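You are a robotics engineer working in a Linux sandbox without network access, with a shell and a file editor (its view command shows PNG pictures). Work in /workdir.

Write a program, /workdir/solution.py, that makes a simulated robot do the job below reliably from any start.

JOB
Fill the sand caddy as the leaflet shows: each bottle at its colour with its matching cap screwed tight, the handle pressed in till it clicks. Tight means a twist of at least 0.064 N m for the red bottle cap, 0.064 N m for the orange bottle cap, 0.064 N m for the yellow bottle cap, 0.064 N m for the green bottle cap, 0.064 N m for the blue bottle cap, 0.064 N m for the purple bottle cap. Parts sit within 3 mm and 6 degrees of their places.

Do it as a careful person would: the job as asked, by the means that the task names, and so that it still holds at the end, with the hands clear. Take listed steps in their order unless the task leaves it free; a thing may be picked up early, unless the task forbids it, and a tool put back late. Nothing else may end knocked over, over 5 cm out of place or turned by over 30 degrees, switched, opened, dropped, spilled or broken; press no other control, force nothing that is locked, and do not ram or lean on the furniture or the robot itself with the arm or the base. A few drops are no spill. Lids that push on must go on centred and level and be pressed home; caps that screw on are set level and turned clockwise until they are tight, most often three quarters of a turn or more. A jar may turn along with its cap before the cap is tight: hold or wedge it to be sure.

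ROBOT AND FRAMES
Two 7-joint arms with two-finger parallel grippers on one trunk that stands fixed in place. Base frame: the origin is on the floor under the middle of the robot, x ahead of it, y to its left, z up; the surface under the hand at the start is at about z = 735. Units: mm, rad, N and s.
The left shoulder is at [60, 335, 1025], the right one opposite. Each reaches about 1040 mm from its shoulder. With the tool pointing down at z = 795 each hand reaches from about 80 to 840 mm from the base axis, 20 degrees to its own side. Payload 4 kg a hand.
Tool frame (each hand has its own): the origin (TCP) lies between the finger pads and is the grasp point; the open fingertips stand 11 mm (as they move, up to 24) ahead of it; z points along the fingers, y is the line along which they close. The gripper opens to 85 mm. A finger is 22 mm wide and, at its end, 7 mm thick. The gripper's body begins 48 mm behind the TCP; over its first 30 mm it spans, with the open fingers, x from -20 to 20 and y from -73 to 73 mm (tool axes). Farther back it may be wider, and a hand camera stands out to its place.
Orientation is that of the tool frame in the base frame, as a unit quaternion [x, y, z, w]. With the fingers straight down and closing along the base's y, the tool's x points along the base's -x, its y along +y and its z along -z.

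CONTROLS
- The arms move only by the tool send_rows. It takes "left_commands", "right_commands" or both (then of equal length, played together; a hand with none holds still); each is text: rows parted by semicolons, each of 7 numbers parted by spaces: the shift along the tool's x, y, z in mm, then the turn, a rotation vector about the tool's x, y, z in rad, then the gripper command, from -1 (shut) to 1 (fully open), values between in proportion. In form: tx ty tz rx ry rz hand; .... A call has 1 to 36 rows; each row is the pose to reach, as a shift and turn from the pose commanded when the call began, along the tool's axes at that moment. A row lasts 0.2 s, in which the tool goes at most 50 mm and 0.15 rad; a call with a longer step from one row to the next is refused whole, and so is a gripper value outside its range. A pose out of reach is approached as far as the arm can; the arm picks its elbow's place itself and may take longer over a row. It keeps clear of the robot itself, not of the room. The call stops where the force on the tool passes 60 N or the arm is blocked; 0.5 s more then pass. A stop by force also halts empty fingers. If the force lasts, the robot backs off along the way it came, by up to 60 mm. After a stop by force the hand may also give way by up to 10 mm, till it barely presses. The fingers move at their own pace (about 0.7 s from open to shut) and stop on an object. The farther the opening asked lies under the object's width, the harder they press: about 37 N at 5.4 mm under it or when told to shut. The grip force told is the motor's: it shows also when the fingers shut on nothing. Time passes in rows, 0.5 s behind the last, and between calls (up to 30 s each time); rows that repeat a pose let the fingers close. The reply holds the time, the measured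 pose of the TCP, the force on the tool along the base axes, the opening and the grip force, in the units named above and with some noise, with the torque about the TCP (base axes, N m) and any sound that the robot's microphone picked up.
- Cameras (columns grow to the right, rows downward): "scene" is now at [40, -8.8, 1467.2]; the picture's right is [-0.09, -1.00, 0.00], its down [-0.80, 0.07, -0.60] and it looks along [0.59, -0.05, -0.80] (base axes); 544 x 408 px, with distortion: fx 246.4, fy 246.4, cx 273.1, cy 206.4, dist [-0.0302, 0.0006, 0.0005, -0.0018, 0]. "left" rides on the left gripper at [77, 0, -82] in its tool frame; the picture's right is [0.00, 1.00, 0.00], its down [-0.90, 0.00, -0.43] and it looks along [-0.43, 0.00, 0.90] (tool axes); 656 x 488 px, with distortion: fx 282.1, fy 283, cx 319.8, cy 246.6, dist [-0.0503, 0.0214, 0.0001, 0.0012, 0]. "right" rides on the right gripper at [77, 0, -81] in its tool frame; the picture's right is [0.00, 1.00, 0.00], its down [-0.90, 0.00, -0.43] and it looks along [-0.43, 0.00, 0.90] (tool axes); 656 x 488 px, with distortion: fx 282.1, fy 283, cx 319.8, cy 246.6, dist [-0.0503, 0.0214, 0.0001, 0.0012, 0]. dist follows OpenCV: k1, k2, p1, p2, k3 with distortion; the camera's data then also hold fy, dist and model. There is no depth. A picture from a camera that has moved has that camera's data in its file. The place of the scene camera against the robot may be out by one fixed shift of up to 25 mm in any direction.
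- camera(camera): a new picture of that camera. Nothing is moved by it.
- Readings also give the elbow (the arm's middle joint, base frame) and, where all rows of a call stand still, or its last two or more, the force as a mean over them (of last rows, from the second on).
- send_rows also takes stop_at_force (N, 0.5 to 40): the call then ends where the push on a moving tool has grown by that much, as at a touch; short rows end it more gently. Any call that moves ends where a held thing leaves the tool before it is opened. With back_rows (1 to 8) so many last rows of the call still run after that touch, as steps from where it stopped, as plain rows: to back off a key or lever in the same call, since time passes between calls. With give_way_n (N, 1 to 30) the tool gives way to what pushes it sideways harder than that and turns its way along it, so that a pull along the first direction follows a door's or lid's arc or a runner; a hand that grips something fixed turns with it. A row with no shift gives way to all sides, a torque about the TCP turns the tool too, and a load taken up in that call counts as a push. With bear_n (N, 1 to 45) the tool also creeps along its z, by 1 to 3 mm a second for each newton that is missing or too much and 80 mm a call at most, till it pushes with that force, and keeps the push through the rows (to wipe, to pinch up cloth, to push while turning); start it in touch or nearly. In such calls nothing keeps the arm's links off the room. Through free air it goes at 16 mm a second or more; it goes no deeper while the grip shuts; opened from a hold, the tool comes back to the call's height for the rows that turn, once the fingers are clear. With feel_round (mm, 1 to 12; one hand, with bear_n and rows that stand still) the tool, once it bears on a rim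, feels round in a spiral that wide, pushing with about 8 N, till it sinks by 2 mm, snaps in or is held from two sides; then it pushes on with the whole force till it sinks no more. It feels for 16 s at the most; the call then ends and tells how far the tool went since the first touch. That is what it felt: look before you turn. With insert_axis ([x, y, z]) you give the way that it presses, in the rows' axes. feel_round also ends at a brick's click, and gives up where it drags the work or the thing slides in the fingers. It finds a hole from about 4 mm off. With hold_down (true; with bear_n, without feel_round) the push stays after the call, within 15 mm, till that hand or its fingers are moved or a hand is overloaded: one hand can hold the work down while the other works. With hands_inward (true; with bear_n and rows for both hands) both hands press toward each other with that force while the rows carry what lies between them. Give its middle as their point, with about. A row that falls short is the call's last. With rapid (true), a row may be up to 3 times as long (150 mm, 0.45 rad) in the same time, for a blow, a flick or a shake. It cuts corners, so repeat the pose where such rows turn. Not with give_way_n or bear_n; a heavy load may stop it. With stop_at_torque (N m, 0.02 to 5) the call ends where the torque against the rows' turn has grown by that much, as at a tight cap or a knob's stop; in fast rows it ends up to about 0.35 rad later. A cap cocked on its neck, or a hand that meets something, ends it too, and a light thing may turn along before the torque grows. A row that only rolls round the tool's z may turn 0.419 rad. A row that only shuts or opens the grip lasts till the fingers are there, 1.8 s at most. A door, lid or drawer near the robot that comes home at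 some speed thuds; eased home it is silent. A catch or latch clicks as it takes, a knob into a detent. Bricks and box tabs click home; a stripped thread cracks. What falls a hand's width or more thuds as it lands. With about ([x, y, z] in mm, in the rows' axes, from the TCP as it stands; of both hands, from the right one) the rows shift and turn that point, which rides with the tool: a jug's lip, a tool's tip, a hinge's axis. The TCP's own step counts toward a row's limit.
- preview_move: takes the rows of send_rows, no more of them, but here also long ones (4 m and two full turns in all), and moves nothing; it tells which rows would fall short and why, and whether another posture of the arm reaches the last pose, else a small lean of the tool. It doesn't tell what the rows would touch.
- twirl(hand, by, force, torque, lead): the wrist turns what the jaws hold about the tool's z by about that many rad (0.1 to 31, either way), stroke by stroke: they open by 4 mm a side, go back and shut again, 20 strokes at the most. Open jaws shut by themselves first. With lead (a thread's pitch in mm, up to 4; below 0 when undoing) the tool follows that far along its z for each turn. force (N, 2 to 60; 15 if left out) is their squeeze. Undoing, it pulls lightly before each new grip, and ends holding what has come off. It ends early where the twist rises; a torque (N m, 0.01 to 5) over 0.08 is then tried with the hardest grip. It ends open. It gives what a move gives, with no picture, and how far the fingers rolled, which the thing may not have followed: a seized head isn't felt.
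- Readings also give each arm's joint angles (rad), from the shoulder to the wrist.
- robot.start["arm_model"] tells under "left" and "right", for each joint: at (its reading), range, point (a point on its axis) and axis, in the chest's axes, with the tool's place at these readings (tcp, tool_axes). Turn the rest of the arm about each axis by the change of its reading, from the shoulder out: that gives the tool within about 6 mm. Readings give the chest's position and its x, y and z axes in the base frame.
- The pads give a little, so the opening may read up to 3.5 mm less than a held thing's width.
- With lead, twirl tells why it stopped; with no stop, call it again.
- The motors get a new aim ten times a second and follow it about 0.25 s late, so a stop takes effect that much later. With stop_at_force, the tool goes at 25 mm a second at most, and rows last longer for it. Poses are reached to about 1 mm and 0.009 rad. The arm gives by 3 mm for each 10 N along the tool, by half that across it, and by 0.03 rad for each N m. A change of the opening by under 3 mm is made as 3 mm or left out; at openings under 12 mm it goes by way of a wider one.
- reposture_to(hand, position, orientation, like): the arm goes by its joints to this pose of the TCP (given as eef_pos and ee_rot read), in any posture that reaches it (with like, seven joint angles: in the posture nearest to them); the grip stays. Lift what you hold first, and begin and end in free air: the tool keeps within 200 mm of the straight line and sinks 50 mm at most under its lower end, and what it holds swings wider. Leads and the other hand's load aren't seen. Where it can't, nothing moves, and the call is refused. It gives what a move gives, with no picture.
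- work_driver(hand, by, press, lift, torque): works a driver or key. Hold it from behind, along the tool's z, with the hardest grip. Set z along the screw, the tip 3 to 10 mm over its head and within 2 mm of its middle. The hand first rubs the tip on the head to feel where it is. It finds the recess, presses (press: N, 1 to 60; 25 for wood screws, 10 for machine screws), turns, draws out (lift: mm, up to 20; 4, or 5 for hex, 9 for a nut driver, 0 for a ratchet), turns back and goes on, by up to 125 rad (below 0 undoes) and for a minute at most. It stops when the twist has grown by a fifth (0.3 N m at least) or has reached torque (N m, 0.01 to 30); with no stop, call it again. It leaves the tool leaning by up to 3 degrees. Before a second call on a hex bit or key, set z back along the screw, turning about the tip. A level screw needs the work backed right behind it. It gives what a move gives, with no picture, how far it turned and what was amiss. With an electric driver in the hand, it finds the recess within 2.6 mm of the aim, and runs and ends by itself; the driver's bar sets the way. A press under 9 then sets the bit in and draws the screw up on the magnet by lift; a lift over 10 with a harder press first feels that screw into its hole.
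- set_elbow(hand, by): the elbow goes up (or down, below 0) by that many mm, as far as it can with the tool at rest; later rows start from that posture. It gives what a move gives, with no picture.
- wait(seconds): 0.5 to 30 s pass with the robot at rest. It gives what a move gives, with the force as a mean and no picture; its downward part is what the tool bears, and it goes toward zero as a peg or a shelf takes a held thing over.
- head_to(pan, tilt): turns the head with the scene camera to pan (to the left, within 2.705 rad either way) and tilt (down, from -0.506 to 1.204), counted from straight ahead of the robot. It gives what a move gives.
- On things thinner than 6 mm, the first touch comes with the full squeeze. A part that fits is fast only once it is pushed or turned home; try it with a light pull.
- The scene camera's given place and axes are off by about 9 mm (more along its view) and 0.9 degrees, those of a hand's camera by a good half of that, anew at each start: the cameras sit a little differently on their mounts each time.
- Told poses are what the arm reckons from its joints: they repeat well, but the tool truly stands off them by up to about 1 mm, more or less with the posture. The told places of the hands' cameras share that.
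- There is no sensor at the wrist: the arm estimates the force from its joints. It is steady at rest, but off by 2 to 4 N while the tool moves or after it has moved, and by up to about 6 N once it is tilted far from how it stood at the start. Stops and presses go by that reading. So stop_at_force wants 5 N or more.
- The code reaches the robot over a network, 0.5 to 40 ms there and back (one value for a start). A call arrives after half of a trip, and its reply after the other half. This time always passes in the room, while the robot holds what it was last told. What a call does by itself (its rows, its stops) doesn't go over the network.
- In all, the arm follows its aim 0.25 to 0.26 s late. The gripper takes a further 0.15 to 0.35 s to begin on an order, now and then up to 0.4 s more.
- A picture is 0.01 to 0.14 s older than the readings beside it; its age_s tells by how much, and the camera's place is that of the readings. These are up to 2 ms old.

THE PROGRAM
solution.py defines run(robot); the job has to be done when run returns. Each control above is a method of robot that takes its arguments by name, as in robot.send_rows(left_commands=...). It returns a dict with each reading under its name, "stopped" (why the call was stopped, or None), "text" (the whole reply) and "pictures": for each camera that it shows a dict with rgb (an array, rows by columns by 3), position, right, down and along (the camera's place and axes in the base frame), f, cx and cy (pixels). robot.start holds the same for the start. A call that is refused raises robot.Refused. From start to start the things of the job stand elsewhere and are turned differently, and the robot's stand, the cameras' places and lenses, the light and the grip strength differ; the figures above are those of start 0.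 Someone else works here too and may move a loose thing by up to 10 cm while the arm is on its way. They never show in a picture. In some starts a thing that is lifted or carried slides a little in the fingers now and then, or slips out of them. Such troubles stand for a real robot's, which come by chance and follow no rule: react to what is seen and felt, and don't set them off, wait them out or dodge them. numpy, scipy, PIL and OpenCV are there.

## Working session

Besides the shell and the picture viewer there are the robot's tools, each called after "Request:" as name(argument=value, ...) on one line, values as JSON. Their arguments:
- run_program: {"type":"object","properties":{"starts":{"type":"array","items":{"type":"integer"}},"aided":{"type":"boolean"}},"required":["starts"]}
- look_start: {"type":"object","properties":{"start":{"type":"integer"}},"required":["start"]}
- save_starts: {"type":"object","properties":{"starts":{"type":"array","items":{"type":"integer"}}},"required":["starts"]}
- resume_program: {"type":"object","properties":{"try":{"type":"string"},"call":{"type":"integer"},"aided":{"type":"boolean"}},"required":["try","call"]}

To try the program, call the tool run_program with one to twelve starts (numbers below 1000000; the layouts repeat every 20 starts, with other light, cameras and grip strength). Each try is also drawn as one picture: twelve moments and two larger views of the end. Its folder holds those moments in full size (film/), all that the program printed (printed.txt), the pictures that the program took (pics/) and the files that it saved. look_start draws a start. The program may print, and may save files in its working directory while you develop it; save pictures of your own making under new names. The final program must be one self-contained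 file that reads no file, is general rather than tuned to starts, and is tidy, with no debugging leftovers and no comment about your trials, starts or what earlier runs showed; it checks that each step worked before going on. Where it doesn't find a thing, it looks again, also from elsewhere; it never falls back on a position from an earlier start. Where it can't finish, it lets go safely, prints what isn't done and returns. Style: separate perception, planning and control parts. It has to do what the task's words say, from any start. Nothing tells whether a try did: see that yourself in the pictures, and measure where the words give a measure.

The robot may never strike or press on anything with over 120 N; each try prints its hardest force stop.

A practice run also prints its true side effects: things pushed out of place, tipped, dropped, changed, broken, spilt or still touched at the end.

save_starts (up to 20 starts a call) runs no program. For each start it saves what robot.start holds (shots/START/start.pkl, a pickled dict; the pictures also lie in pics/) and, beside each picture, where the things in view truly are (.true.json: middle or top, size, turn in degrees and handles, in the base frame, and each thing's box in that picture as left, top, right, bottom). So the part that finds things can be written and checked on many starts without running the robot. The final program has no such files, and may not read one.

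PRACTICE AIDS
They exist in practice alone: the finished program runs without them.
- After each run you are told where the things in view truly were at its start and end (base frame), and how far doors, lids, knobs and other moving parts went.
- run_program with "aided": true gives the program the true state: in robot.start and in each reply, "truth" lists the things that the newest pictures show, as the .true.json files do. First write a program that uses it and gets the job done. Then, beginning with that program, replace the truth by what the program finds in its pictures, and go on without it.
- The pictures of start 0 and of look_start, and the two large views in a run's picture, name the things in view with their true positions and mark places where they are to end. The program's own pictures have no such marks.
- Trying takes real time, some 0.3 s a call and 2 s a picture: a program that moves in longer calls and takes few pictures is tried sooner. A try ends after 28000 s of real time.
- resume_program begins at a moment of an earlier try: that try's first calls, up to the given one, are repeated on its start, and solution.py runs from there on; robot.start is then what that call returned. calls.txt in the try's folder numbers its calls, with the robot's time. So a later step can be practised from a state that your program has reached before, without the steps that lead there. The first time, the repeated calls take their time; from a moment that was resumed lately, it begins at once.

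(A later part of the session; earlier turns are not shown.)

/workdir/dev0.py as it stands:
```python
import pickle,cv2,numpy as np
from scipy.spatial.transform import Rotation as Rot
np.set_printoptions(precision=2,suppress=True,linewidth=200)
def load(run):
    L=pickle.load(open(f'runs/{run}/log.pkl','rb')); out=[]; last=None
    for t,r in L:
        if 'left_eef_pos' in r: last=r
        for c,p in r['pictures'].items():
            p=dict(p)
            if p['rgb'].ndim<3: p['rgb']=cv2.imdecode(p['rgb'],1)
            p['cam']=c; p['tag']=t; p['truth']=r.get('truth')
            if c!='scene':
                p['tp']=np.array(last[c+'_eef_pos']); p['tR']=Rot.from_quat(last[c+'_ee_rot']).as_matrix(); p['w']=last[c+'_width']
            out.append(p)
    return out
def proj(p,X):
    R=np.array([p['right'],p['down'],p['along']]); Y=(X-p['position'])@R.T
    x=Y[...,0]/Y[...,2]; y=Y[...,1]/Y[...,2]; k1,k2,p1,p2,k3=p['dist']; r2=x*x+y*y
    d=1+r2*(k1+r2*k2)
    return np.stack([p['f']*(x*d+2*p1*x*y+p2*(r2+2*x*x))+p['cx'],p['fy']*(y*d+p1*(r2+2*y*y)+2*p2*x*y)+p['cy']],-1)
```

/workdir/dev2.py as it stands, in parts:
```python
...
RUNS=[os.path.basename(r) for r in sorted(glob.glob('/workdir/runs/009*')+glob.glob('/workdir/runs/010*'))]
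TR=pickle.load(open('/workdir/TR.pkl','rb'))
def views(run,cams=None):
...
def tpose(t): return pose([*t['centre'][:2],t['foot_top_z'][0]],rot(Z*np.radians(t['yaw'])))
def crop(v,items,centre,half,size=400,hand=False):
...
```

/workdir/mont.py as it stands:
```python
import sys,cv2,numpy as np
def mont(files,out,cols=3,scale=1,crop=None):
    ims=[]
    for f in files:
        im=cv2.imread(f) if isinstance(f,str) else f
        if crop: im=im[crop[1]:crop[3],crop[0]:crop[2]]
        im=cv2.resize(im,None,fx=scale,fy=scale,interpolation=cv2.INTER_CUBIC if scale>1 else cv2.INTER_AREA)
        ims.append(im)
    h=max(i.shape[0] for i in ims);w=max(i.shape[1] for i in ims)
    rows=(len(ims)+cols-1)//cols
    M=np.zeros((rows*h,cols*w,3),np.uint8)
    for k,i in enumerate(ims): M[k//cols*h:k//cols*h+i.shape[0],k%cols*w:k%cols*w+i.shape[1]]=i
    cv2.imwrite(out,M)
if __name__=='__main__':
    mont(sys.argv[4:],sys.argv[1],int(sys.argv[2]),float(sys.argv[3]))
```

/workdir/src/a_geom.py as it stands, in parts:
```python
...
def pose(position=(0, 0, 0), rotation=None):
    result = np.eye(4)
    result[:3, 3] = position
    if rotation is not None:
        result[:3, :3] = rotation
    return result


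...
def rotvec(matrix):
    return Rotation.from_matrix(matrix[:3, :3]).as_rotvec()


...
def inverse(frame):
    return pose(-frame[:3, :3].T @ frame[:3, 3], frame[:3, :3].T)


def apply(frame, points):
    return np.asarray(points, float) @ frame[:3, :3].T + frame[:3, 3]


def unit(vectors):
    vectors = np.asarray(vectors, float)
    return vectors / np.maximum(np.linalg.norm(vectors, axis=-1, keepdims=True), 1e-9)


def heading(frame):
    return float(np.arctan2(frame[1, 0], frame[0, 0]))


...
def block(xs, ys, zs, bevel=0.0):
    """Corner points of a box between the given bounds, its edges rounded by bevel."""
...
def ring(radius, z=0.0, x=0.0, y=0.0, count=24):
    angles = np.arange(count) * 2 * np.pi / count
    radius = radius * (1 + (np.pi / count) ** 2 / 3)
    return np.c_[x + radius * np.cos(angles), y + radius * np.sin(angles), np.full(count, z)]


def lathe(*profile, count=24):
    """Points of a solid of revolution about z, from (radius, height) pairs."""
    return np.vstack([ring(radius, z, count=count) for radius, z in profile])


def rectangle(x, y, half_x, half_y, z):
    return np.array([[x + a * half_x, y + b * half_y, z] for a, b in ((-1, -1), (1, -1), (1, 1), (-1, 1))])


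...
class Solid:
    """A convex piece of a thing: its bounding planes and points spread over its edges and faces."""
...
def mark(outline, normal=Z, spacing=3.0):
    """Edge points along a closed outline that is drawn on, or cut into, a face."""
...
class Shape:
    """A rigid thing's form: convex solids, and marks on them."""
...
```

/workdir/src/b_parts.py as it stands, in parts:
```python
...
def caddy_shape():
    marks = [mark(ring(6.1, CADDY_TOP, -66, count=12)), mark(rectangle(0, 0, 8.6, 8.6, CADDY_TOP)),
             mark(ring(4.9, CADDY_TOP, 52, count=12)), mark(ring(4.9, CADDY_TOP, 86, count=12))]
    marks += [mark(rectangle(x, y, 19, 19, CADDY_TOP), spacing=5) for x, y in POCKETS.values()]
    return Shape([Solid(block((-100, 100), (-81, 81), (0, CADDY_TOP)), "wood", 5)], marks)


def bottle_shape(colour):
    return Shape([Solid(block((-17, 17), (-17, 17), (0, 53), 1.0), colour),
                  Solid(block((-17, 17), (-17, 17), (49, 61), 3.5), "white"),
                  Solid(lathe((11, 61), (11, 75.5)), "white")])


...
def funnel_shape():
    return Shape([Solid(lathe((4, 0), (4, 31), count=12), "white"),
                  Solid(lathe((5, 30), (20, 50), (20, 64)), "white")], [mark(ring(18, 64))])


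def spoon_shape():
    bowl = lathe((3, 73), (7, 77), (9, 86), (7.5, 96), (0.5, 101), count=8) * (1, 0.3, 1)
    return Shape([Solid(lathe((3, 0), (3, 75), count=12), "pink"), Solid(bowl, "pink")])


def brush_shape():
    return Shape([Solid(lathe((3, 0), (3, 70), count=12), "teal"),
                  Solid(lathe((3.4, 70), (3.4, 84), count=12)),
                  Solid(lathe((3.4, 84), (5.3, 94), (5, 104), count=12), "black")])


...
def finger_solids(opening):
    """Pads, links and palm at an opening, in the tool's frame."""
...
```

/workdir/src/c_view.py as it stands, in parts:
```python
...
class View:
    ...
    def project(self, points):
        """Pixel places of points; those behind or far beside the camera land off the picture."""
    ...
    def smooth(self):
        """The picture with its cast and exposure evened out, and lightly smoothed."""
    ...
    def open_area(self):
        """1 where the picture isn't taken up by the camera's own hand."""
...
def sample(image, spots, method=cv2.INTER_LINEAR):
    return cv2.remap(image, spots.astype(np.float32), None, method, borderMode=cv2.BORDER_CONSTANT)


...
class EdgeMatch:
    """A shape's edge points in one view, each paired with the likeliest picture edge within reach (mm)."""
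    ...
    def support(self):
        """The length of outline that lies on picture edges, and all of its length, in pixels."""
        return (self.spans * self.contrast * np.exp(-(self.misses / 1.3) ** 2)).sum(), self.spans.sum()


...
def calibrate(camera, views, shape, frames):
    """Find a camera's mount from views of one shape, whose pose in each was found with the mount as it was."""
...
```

View /workdir/v/a.png

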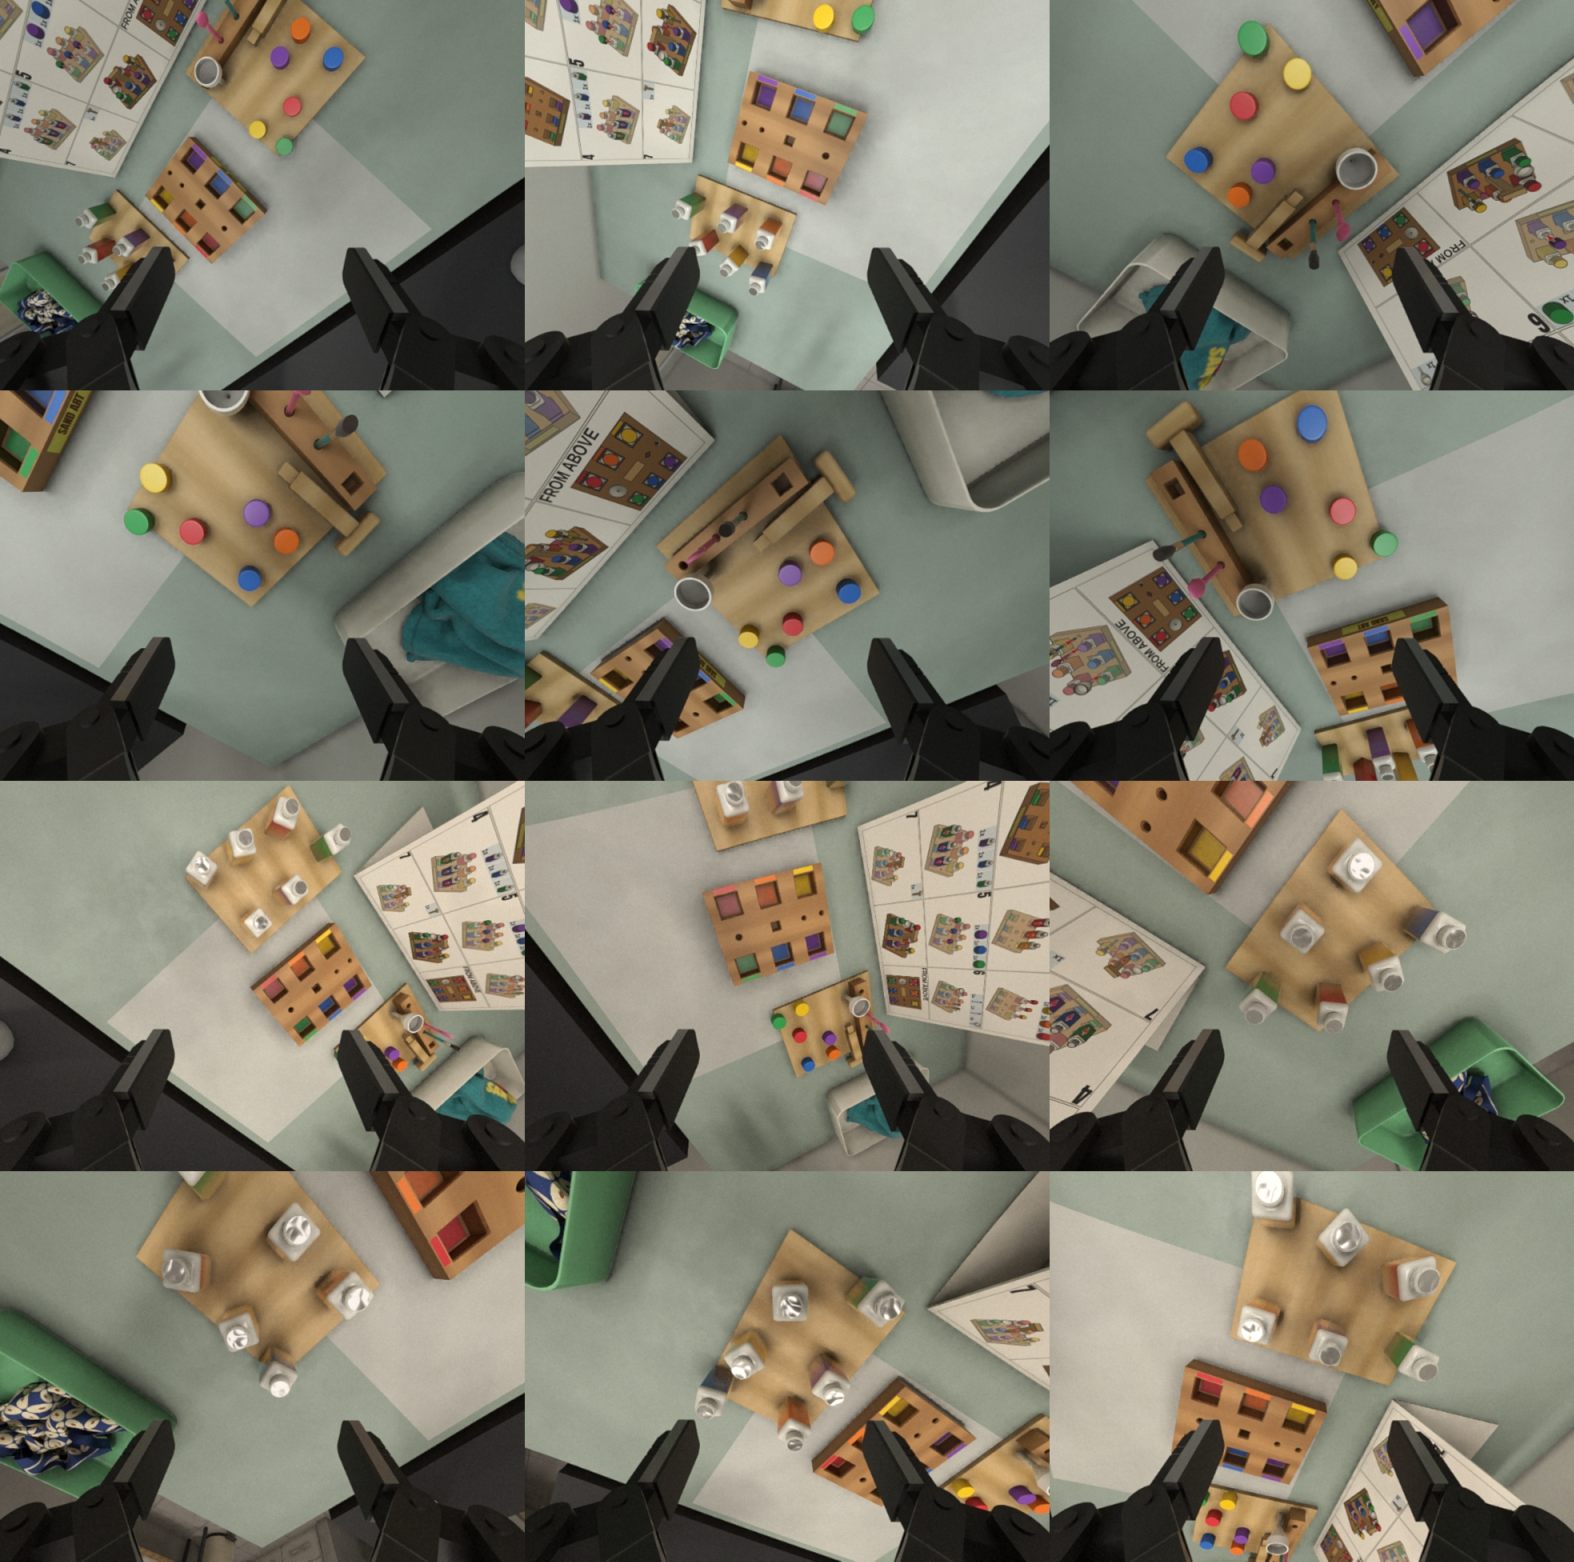

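```bash
cd /workdir; cat > t1.py <<'E'
exec(open('dev2.py').read())
C=caddy_shape()
MO={}
for run in RUNS:
    cams,vs=views(run); T=TR[run]; T=T if isinstance(T,dict) else {t['name']:t for t in T}
    F0=tpose(T['sand caddy']); MO[run]={}
    for h in cams:
        cal=[v for v in vs if v.side==h and v.tag=='cal']
        F=F0
        for it in range(3):
            fr=[fit(C,F,[v],(20,20,0,0,0,0.1),reaches=(14,10,7,5)) if it==0 else F for v in cal]
            F=calibrate(cams[h],cal,C,fr)
        MO[run][h]=cams[h].mount; MO[run]['F'+h]=F
        sup=[np.divide(*EdgeMatch(v,C,F,1).support()) for v in cal]
        print(run,h,(inverse(cams[h].nominal)@cams[h].mount)[:3,3],rotvec(inverse(cams[h].nominal)@cams[h].mount)*1000,F[:3,3]-F0[:3,3],np.array(sup))
pickle.dump(MO,open('MO.pkl','wb'))
for run in ('004_start0','006_start0'):
    print(run,[(i,p['cam'],p['tag']) for i,p in enumerate(load(run))])
E
python t1.py
```

```text
009_start1 left [0.26 2.43 1.39] [ 4.86 -0.78 -0.59] [0.07 0.58 0.52] [0.9  0.84 0.81 0.89]
009_start1 right [-5.22 -2.55  5.67] [ 2.49 -0.08  6.26] [0.61 0.63 0.21] [0.88 0.89 0.85 0.89]
009_start14 left [-1.24 -3.24  5.1 ] [ 2.42 -3.61  6.78] [-0.37 -0.82  0.52] [0.91 0.87 0.84 0.92]
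009_start14 right [ -4.31  -0.19 -10.21] [-4.34  2.11  9.23] [-0.9  -1.21 -0.22] [0.9  0.91 0.87 0.92]
009_start17 left [ 3.52 -2.4  12.08] [3.11 0.19 3.54] [-0.77  1.12  0.25] [0.92 0.91 0.83 0.89]
009_start17 right [  1.82   1.02 -12.21] [ 3.5   0.89 -0.11] [-0.45 -0.01 -0.23] [0.87 0.9  0.89 0.94]
009_start19 left [-1.11  2.46  9.68] [ -8.47 -11.61   5.18] [-0.03  0.47  0.17] [0.92 0.91 0.87 0.93]
009_start19 right [ 6.68 -0.65  5.15] [ 3.15  1.65 -2.09] [-0.31  0.41  0.2 ] [0.88 0.88 0.92 0.92]
010_start20 left [ 0.38 -3.56  1.97] [-1.76 -1.09 -5.76] [-0.17  0.93  0.17] [0.91 0.87 0.93 0.91]
010_start20 right [ 0.21 -1.54  4.89] [  4.05 -10.86  -1.43] [-0.11  0.79  0.24] [0.92 0.87 0.93 0.9 ]
010_start22 left [-3.44 -3.45 -1.94] [ 5.43 -3.38  1.36] [ 0.31 -0.49  0.02] [0.86 0.9  0.86 0.89]
010_start22 right [ 2.29 -1.51 -5.26] [-1.5  -4.73  5.06] [-0.2  -0.11 -0.13] [0.78 0.89 0.85 0.88]
010_start23 left [ -2.59   0.61 -12.52] [-0.59  2.98 -5.14] [-0.26 -0.33 -0.27] [0.89 0.88 0.84 0.91]
010_start23 right [ 6.84 -1.   -3.08] [ 4.58 11.46 -1.56] [-1.25  0.59 -0.14] [0.82 0.93 0.86 0.85]
010_start25 left [ 0.75 -2.37 -7.37] [ 5.5   0.15 -7.01] [ 0.08 -0.55 -0.15] [0.84 0.9  0.82 0.86]
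010_start25 right [-1.01  2.71  3.22] [-2.57 -7.72  0.46] [ 0.1  -1.21  0.06] [0.83 0.86 0.86 0.9 ]
010_start26 left [ 5.72 -1.63 -3.13] [-12.63   2.29   3.35] [ 0.35 -1.01 -0.13] [0.91 0.88 0.86 0.86]
010_start26 right [ 1.27  1.39 10.61] [ 2.23 -7.26 -1.66] [-0.24 -0.72  0.05] [0.83 0.87 0.93 0.87]
010_start28 left [ 2.13  2.76 -4.17] [ 0.87 -4.95  4.3 ] [-0.83 -0.26 -0.19] [0.86 0.85 0.87 0.86]
010_start28 right [-2.43 -1.39  5.37] [ 6.51 -8.1   8.44] [-0.27 -0.29  0.26] [0.91 0.86 0.91 0.9 ]
010_start29 left [ -5.47  -3.22 -12.36] [ 0.3   2.18 -4.9 ] [-0.42  0.8  -0.11] [0.82 0.85 0.81 0.83]
010_start29 right [-1.65 -0.49  7.55] [-6.83 10.62 -3.28] [-0.06  0.6   0.24] [0.8  0.85 0.9  0.86]
010_start31 left [ 2.86  0.29 -6.27] [ 4.97  7.61 -3.65] [-1.    0.61 -1.33] [0.93 0.86 0.88 0.92]
010_start31 right [ 3.29 -0.6  -5.39] [-4.01  8.48  6.12] [-0.64  0.08 -0.22] [0.85 0.84 0.83 0.88]
010_start32 left [4.67 5.91 2.92] [-1.   -0.41  7.68] [-1.74 -0.38  0.04] [0.86 0.9  0.87 0.88]
010_start32 right [9.21 1.41 7.35] [-11.07  -5.28   4.59] [-0.43  0.32  0.17] [0.88 0.93 0.9  0.87]
010_start33 left [-2.28  2.59  6.19] [-10.05   1.67  15.53] [-0.33 -1.13  0.14] [0.91 0.88 0.88 0.9 ]
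010_start33 right [ -2.1   -1.24 -11.8 ] [ -1.04 -10.8   12.24] [-0.54 -0.18 -0.17] [0.92 0.87 0.92 0.91]
010_start35 left [ 1.82 -0.29  6.75] [-8.14  3.31 -0.68] [-0.02 -0.04  0.25] [0.91 0.91 0.9  0.88]
010_start35 right [-0.78 -2.85 -8.03] [-7.65  7.91  1.02] [ 0.25 -1.61 -0.13] [0.91 0.89 0.92 0.9 ]
010_start38 left [-2.79  1.35 -3.63] [ 4.1  -4.06 -3.72] [ 0.2   0.03 -0.22] [0.93 0.9  0.89 0.92]
010_start38 right [-8.55  4.83 -9.37] [ 4.8  -9.03 -7.74] [ 0.16  0.11 -0.32] [0.9  0.89 0.91 0.85]
004_start0 [(0, 'left', 'cam '), (1, 'left', 'cam '), (2, 'left', 'cam '), (3, 'left', 'cam '), (4, 'left', 'cam '), (5, 'left', 'cam '), (6, 'left', 'cam '), (7, 'right', 'cam '), (8, 'right', 'cam '), (9, 'right', 'cam '), (10, 'right', 'cam ')]
006_start0 [(0, 'right', 'cam cal'), (1, 'right', 'cam cal'), (2, 'right', 'cam cal'), (3, 'right', 'cam cal'), (4, 'right', 'cam geo'), (5, 'right', 'cam geo'), (6, 'right', 'cam geo'), (7, 'right', 'cam geo'), (8, 'right', 'cam geo'), (9, 'right', 'cam geo'), (10, 'right', 'cam geo'), (11, 'right', 'cam geo'), (12, 'right', 'cam geo'), (13, 'right', 'cam geo'), (14, 'right', 'cam geo'), (15, 'right', 'cam geo'), (16, 'left', 'cam cal'), (17, 'left', 'cam cal'), (18, 'left', 'cam cal'), (19, 'left', 'cam cal'), (20, 'left', 'cam geo'), (21, 'left', 'cam geo'), (22, 'left', 'cam geo'), (23, 'left', 'cam geo'), (24, 'left', 'cam geo'), (25, 'left', 'cam geo'), (26, 'left', 'cam grip'), (27, 'left', 'cam grip'), (28, 'left', 'cam grip'), (29, 'left', 'cam grip'), (30, 'left', 'cam grip')]
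```

```bash
cd /workdir; cat >> dev2.py <<'E'
MO=pickle.load(open('/workdir/MO.pkl','rb'))
def truth(run):
    T=TR[run]; return T if isinstance(T,dict) else {t['name']:t for t in T}
def cviews(run):
    cams,vs=views(run)
    for h in cams: cams[h].mount=MO[run][h]
    return cams,vs
E
cat > t1.py <<'E'
exec(open('dev2.py').read())
C=caddy_shape(); run='006_start0'
cams,vs=views(run); T=truth('010_start20'); F0=tpose(T['sand caddy']); MO[run]={}
for h in cams:
    cal=[v for v in vs if v.side==h and v.tag=='cal']
    cams[h].mount=cams[h].nominal.copy(); cams[h].mount[:3,3]={'left':(77.6,-3.9,-78.4),'right':(71.7,2.5,-84.8)}[h]
    F=F0
    for it in range(3):
        F=calibrate(cams[h],cal,C,[fit(C,F,[v],(20,20,0,0,0,0.1),reaches=(14,10,7,5)) if it==0 else F for v in cal])
    print(h,cams[h].mount[:3,3],F[:3,3]); MO[run][h]=cams[h].mount
pickle.dump(MO,open('MO.pkl','wb'))
ims=[v.rgb[...,::-1] for v in vs if v.tag=='geo']
mont(ims,'v/a.png',5,0.5)
E
python t1.py
```

```text
left [ 77.75  -4.08 -78.07] [532.91  -4.57 735.19]
right [ 71.95   3.08 -84.28] [531.99  -4.92 734.87]
```

View /workdir/v/a.png

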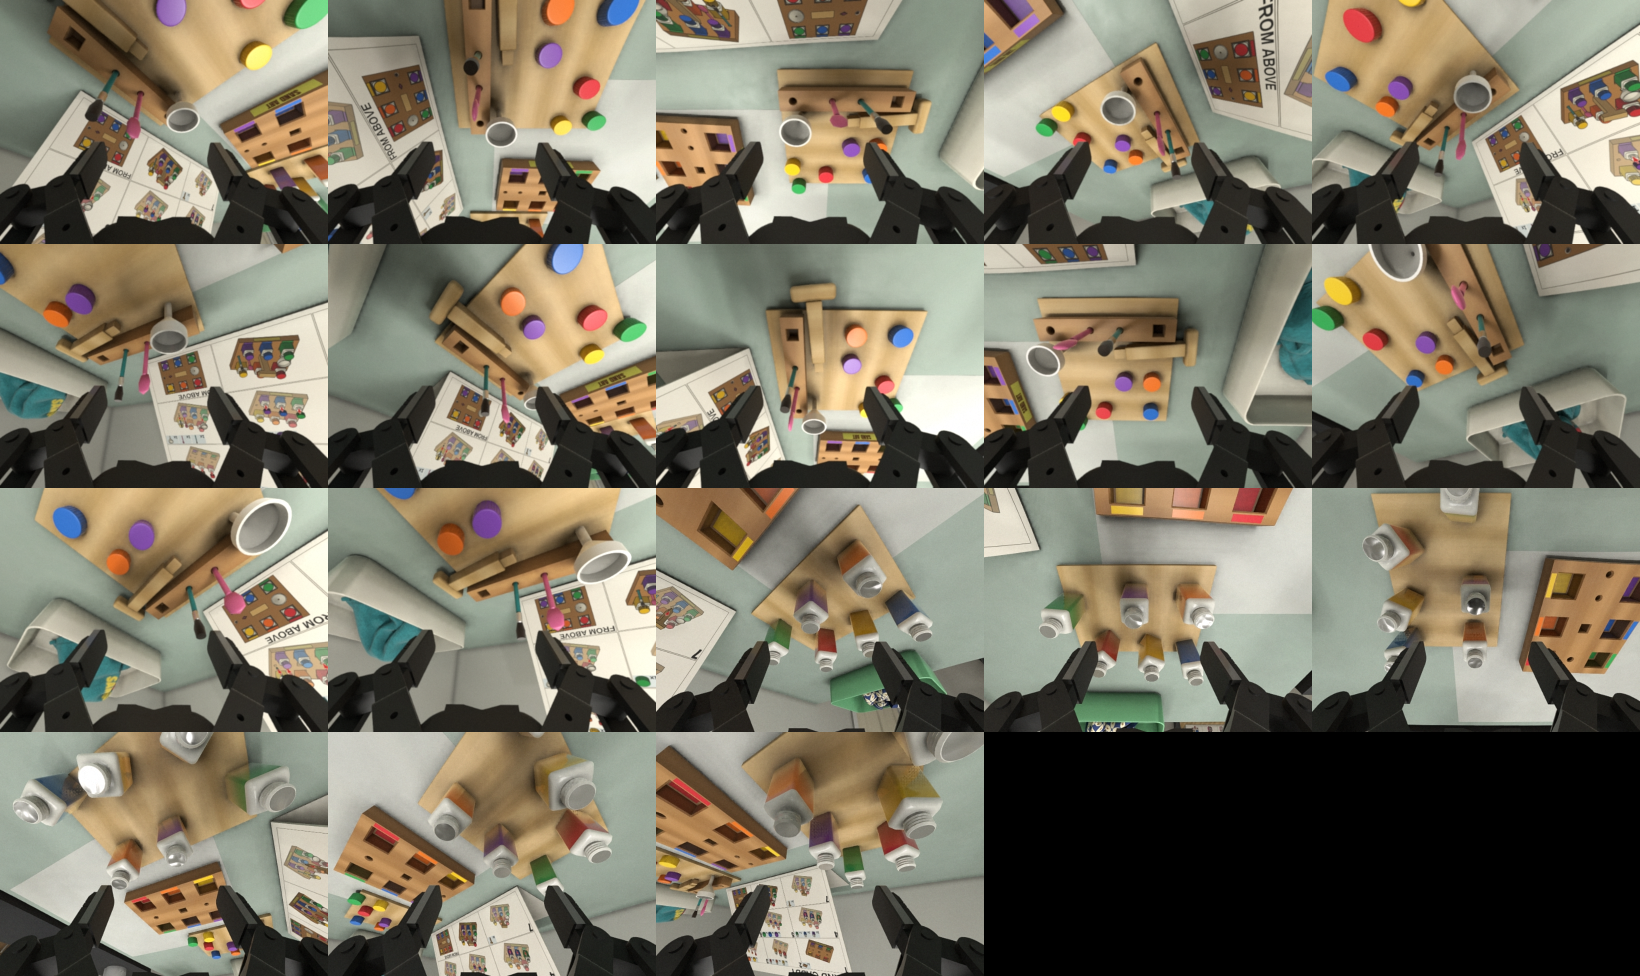

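```bash
cd /workdir; cat > t1.py <<'E'
exec(open('dev2.py').read())
run='006_start0'; cams,vs=cviews(run); T=truth('010_start20')
G=[v for v in vs if v.tag=='geo']; R=G[:12]; L=G[12:]
ims=[]
def go(sh,F,V,pick,half,spread=(5,5,0,0,0,0.1),**k):
    F2=fit(sh,F,V,spread,**k); print(F2[:3,3]-F[:3,3],F2[:3,3],np.degrees(heading(F2)),np.array([np.divide(*EdgeMatch(v,sh,F2,1).support()) for v in V]))
    for i in pick: ims.append(crop(V[i],[(sh,F2)],apply(F2,sh.centre),half,size=330))
    return F2
go(bottle_shape('purple'),tpose(T['purple sand bottle']),L,(0,3,4),45)
go(bottle_shape('purple'),tpose(T['yellow sand bottle']),L,(4,5),45)
go(funnel_shape(),tpose(T['white sand funnel']),R,(0,3,5,10,11),42)
go(spoon_shape(),tpose(T['pink sand spoon']),R,(0,4,5,10,11),52)
go(brush_shape(),tpose(T['teal sand brush']),R,(0,4,5,10,11),52)
mont(ims,'v/a.png',5,1)
E
python t1.py
```

```text
[0.99 0.62 0.  ] [595.99 173.62 744.  ] -91.53369999636693 [0.39 0.48 0.49 0.41 0.39 0.35]
[ 0.84  0.55 -0.  ] [572.84 273.55 744.  ] -25.637502809962026 [0.54 0.48 0.47 0.42 0.35 0.34]
[ 0.63  0.26 -0.  ] [ 641.63 -201.74  744.  ] 169.63235721416385 [0.71 0.73 0.68 0.72 0.56 0.57 0.59 0.65 0.7  0.46 0.73 0.66]
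[ 0.3  -0.08 -0.  ] [ 670.3  -250.08  747.  ] -91.20339636661822 [0.53 0.45 0.56 0.45 0.5  0.58 0.61 0.52 0.52 0.44 0.55 0.5 ]
[-0.11 -0.15 -0.  ] [ 669.89 -290.15  747.  ] -87.52546338737382 [0.65 0.46 0.72 0.59 0.59 0.61 0.64 0.58 0.52 0.4  0.63 0.71]
```

View /workdir/v/a.png

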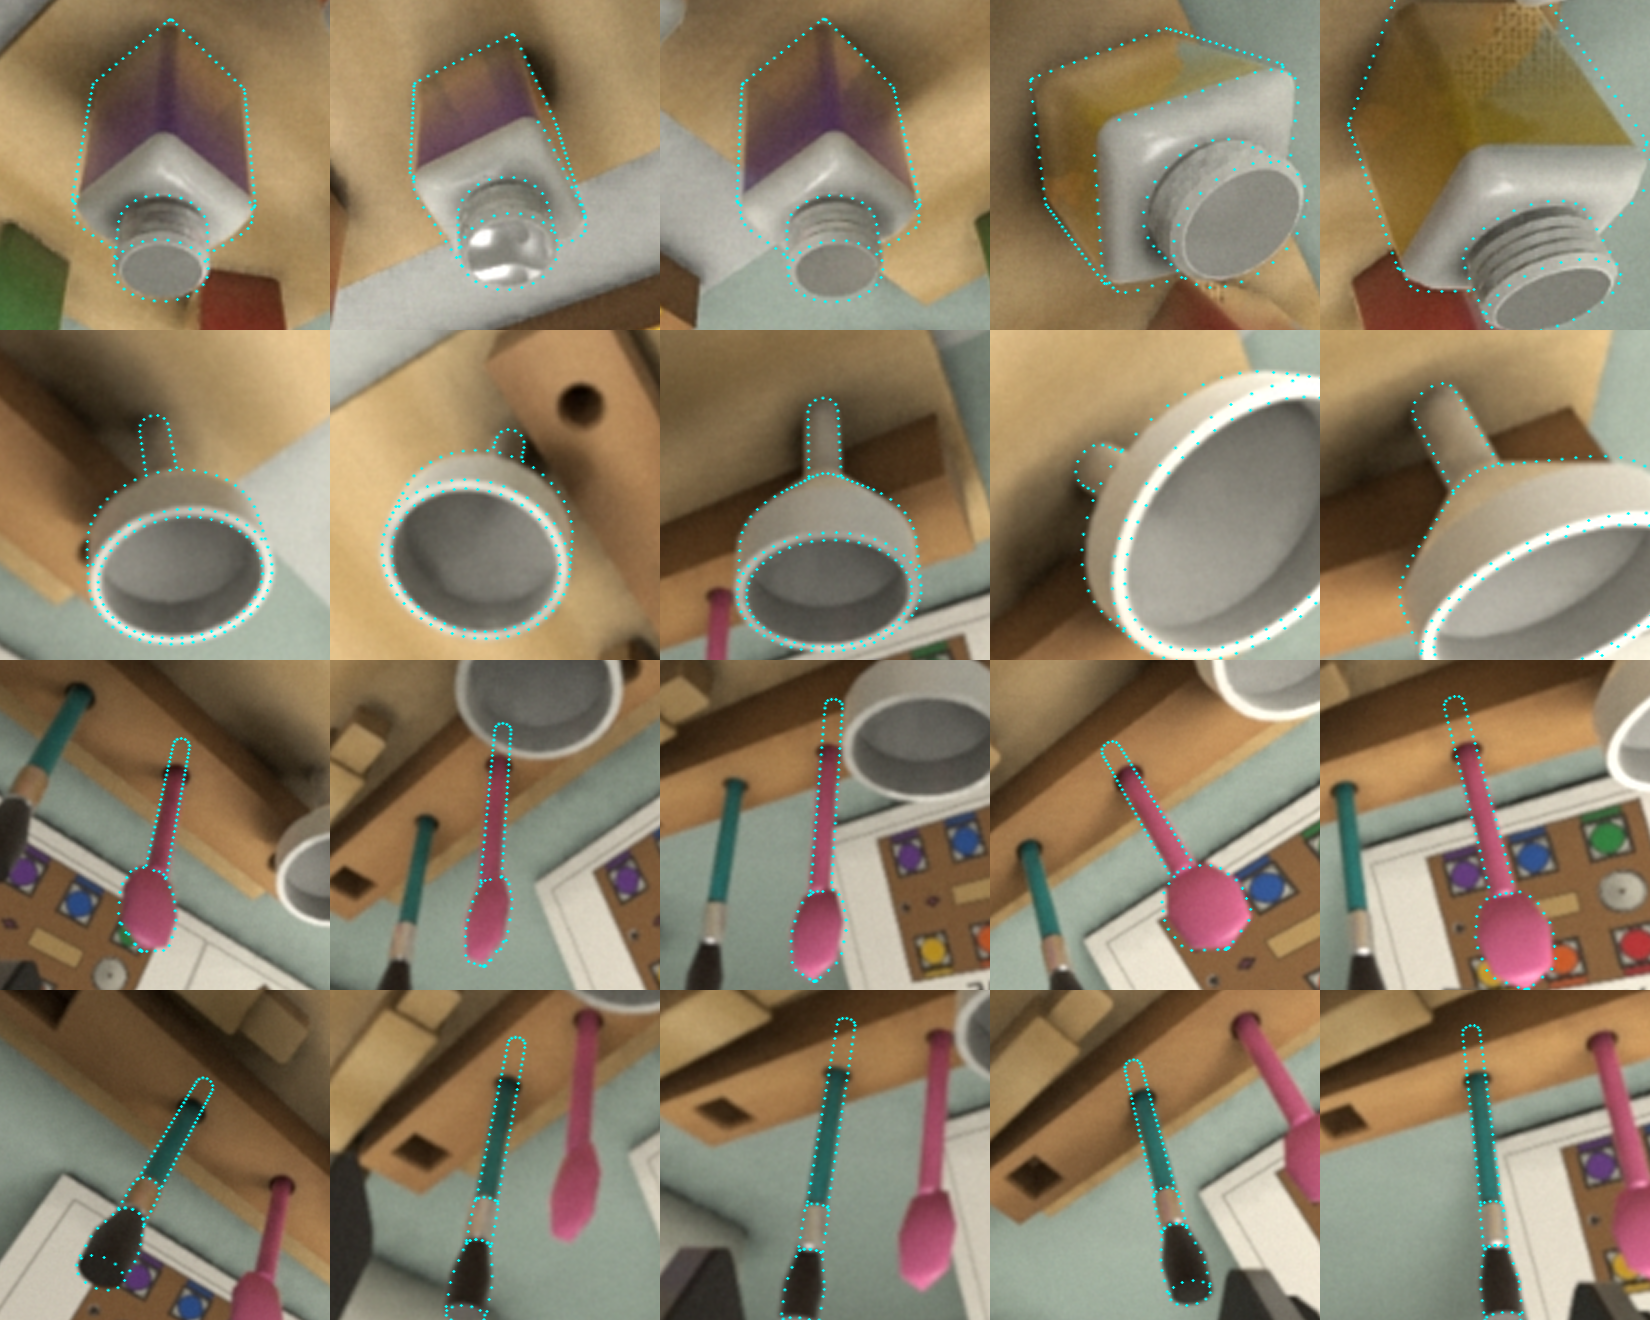

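```bash
cd /workdir; cat >> dev2.py <<'E'
def rect(V,z,x0,x1,y0,y1,s=1.0,mode='median'):
    xs=np.arange(x0,x1,s); ys=np.arange(y1,y0,-s)
    P=np.stack([*np.meshgrid(xs,ys),np.full((len(ys),len(xs)),z)],-1)
    A=[]
    for v in V:
        uv=v.project(P); im=sample(v.smooth(),uv); ok=sample(v.open_area(),uv,cv2.INTER_NEAREST)>0
        im[~ok]=np.nan; A.append(im)
    import warnings; warnings.simplefilter('ignore')
    im=np.nan_to_num(np.nanmedian(A,0) if mode=='median' else np.nanmean(A,0))
    im=np.clip(im*1.2,0,255).astype(np.uint8)[...,::-1].copy()
    for x in range(int(np.ceil(x0/20))*20,int(x1),20):
        cv2.line(im,(int((x-x0)/s),0),(int((x-x0)/s),8),(0,0,0)); cv2.putText(im,str(x),(int((x-x0)/s)-12,20),0,0.35,(0,0,0))
    for y in range(int(np.ceil(y0/20))*20,int(y1),20):
        cv2.line(im,(0,int((y1-y)/s)),(8,int((y1-y)/s)),(0,0,0)); cv2.putText(im,str(y),(9,int((y1-y)/s)+4),0,0.35,(0,0,0))
    return im
def tune(make,p,insts,steps,spread=(3,3,0,0,0,0.05),rounds=3):
    """insts: list of [frame, views, screens]"""
    p=dict(p)
    def sc(p):
        sh=make(**p); a=b=0
        for F,V,S in insts:
            for v in V:
                m=EdgeMatch(v,sh,F,1.5,S); a+=(m.spans*m.contrast*np.exp(-(m.misses/1.0)**2)).sum(); b+=m.spans.sum()
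        return a/b
    for r in range(rounds):
        sh=make(**p)
        for I in insts: I[0]=fit(sh,I[0],I[1],spread,I[2])
        best=sc(p)
        for k,st in steps.items():
            st=st/(1+r)
            for sg in(1,-1):
                moved=False
                for _ in range(8):
                    q=dict(p); q[k]+=sg*st; s=sc(q)
                    if s<=best: break
                    p,best,moved=q,s,True
                if moved: break
        print(round(best,3),{k:round(v,2) for k,v in p.items()})
    return p
E
cat > t1.py <<'E'
exec(open('dev2.py').read())
run='006_start0'; cams,vs=cviews(run); T=truth('010_start20')
G=[v for v in vs if v.tag=='geo']; R=G[:12]; L=G[12:]
c2,v2=cviews('010_start20')
R2=R+[v for v in v2 if v.tag=='survey' and v.side=='right']
L2=L+[v for v in v2 if v.tag=='survey' and v.side=='left']
mont([rect(R2,744,460,720,-400,-140,0.5),rect(R2,763,460,720,-400,-140,0.5),rect(R2,769,460,720,-400,-140,0.5),rect(L2,744,460,720,100,360,0.5)],'v/a.png',2,1)
def bottle(w,zc,zs,bev,ws,rn,zt,rf,cr):
    return Shape([Solid(np.vstack([ring(cr,z,a*(w-cr),b*(w-cr),8) for z in (0,zc) for a in(1,-1) for b in (1,-1)]),'x'),
      Solid(block((-ws, ws), (-ws, ws), (zc-bev, zs), bev), "white"),Solid(lathe((rn, zs), (rn, zt)), "white")],[mark(ring(rf,zt))])
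B=[[tpose(T[c+' sand bottle']),L,()] for c in POCKETS]
tune(bottle,dict(w=17,zc=53,zs=61,bev=3.5,ws=16.8,rn=11,zt=75.5,rf=9.8,cr=1.0),B,dict(w=.3,zc=1,zs=.6,bev=.6,ws=.3,rn=.3,zt=.4,rf=.3,cr=.4))
for b,c in zip(B,POCKETS): print(b[0][:3,3]-tpose(T[c+' sand bottle'])[:3,3],np.degrees(heading(b[0]))-T[c+' sand bottle']['yaw'])
E
python t1.py
```

```text
0.439 {'w': 15.8, 'zc': 52.0, 'zs': 61.6, 'bev': 3.5, 'ws': 16.8, 'rn': 10.7, 'zt': 75.1, 'rf': 9.5, 'cr': 0.6}
0.523 {'w': 15.8, 'zc': 52.0, 'zs': 59.8, 'bev': 3.8, 'ws': 16.95, 'rn': 9.5, 'zt': 75.9, 'rf': 9.35, 'cr': 0.4}
0.55 {'w': 15.9, 'zc': 52.0, 'zs': 59.4, 'bev': 3.8, 'ws': 16.95, 'rn': 9.4, 'zt': 75.77, 'rf': 9.35, 'cr': 0.53}
[ 1.31  0.37 -0.  ] -0.8751315087732365
[ 0.69  0.79 -0.  ] 0.16216711078739365
[ 0.94  0.74 -0.  ] 0.057794057590207615
[ 1.1  0.3 -0. ] 0.1817337598364377
[ 1.14  0.55 -0.  ] -1.2529460792858718
[ 1.13  0.57 -0.  ] -0.33295341660152644
```

View /workdir/v/a.png

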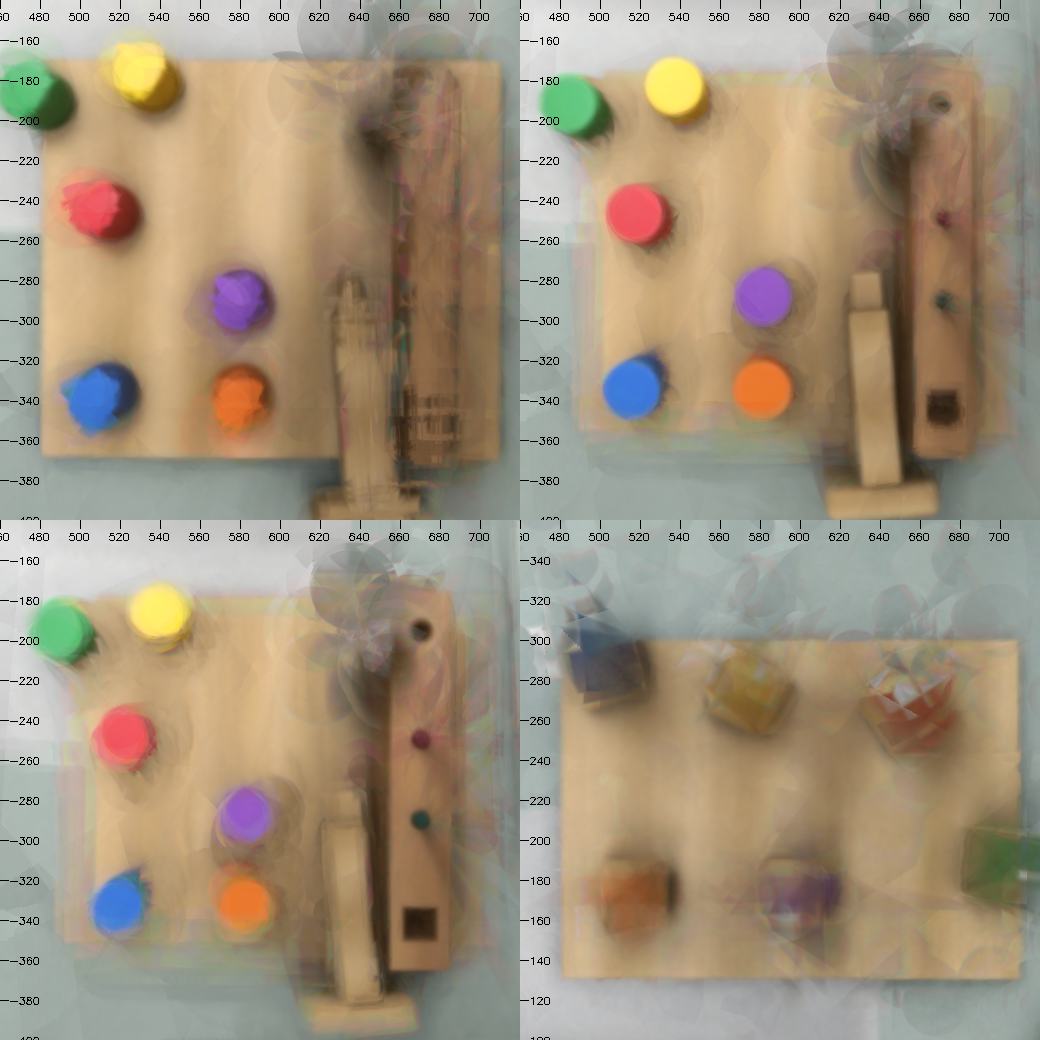

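```bash
cd /workdir; cat > t1.py <<'E'
exec(open('dev2.py').read())
run='006_start0'; cams,vs=cviews(run); T=truth('010_start20')
G=[v for v in vs if v.tag=='geo']; R=G[:12]; L=G[12:]
c2,v2=cviews('010_start20')
R2=R+[v for v in v2 if v.tag=='survey' and v.side=='right']
def rack(hx,hy,h,r1,y1,r2,s,ys):
    return Shape([Solid(block((-hx,hx),(-hy,hy),(0,h)),'wood',5)],[mark(ring(r1,h,0,y1,12)),mark(rectangle(0,ys,s,s,h))])
I=[[pose((670,-270,744)),R2,()]]
p=tune(rack,dict(hx=15,hy=95,h=25,r1=5.5,y1=75,r2=4,s=8,ys=-72),I,dict(hx=.3,hy=.5,h=.5,r1=.3,y1=.5,s=.3,ys=.5)); print(I[0][0][:3,3])
RK=(rack(**p),I[0][0])
def handle(pg,pl,po,zb,bl,bw,zt,bev,pb):
    return Shape([Solid(block((-pg, pg), (-pg, pg), (0, pl+1)), "wood"),
                  Solid(block((-po, po), (-po, po), (pl, zb+1),pb), "wood"),
                  Solid(block((-bl, bl), (-bw, bw), (zb, zt), bev), "wood")])
ax=unit([641-633,-390+276,0]); F=pose((633,-276,753.5),np.array([np.cross(Z,ax),Z,ax]).T); print(np.linalg.det(F[:3,:3]))
I=[[F,R2,[RK]]]
p=tune(handle,dict(pg=7,pl=19,po=9.5,zb=106,bl=28,bw=10,zt=123,bev=2.5,pb=0.0),I,dict(pg=.3,pl=.6,po=.3,zb=.6,bl=.4,bw=.4,zt=.6,bev=.5),spread=(3,3,2,.03,.03,.05),rounds=4); F=I[0][0]; print(F)
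H=handle(**p)
ims=[crop(R2[i],[(H,F),RK],apply(F,H.centre),75,size=400) for i in (0,1,6,7,8,10,11,13)]
for v in [v for v in vs if v.tag=='grip'][:4]:
    sh=Shape(finger_solids(round(v.opening)))
    ims.append(crop(v,[(sh,v.tool)],apply(v.tool,(0,0,-10)),75,size=400,hand=True)); ims[-1]=np.clip(ims[-1]*1.0,0,255); ims[-1]=(255*(ims[-1]/255.)**0.6).astype(np.uint8)
mont(ims,'v/a.png',4,1)
E
python t1.py
```

```text
0.583 {'hx': 15, 'hy': 95, 'h': 25, 'r1': 5.5, 'y1': 75, 'r2': 4, 's': 8.3, 'ys': -72}
0.588 {'hx': 14.85, 'hy': 94.75, 'h': 24.75, 'r1': 5.35, 'y1': 75.25, 'r2': 4, 's': 8.3, 'ys': -72}
0.594 {'hx': 14.95, 'hy': 94.92, 'h': 24.75, 'r1': 5.35, 'y1': 75.25, 'r2': 4, 's': 8.3, 'ys': -72}
[ 669.98 -269.98  744.  ]
1.0
0.595 {'pg': 7, 'pl': 18.4, 'po': 9.5, 'zb': 106.6, 'bl': 27.2, 'bw': 9.6, 'zt': 123, 'bev': 2.5, 'pb': 0.0}
0.603 {'pg': 7, 'pl': 18.7, 'po': 9.65, 'zb': 106.3, 'bl': 27.2, 'bw': 9.4, 'zt': 123, 'bev': 2.5, 'pb': 0.0}
0.611 {'pg': 7, 'pl': 18.5, 'po': 9.65, 'zb': 106.3, 'bl': 27.2, 'bw': 9.13, 'zt': 123.2, 'bev': 2.67, 'pb': 0.0}
0.613 {'pg': 7.08, 'pl': 18.65, 'po': 9.65, 'zb': 106.45, 'bl': 27.2, 'bw': 9.13, 'zt': 123.2, 'bev': 2.79, 'pb': 0.0}
[[   1.     -0.01    0.07  632.95]
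 [   0.07    0.01   -1.   -277.35]
 [   0.01    1.      0.01  752.88]
 [   0.      0.      0.      1.  ]]
```

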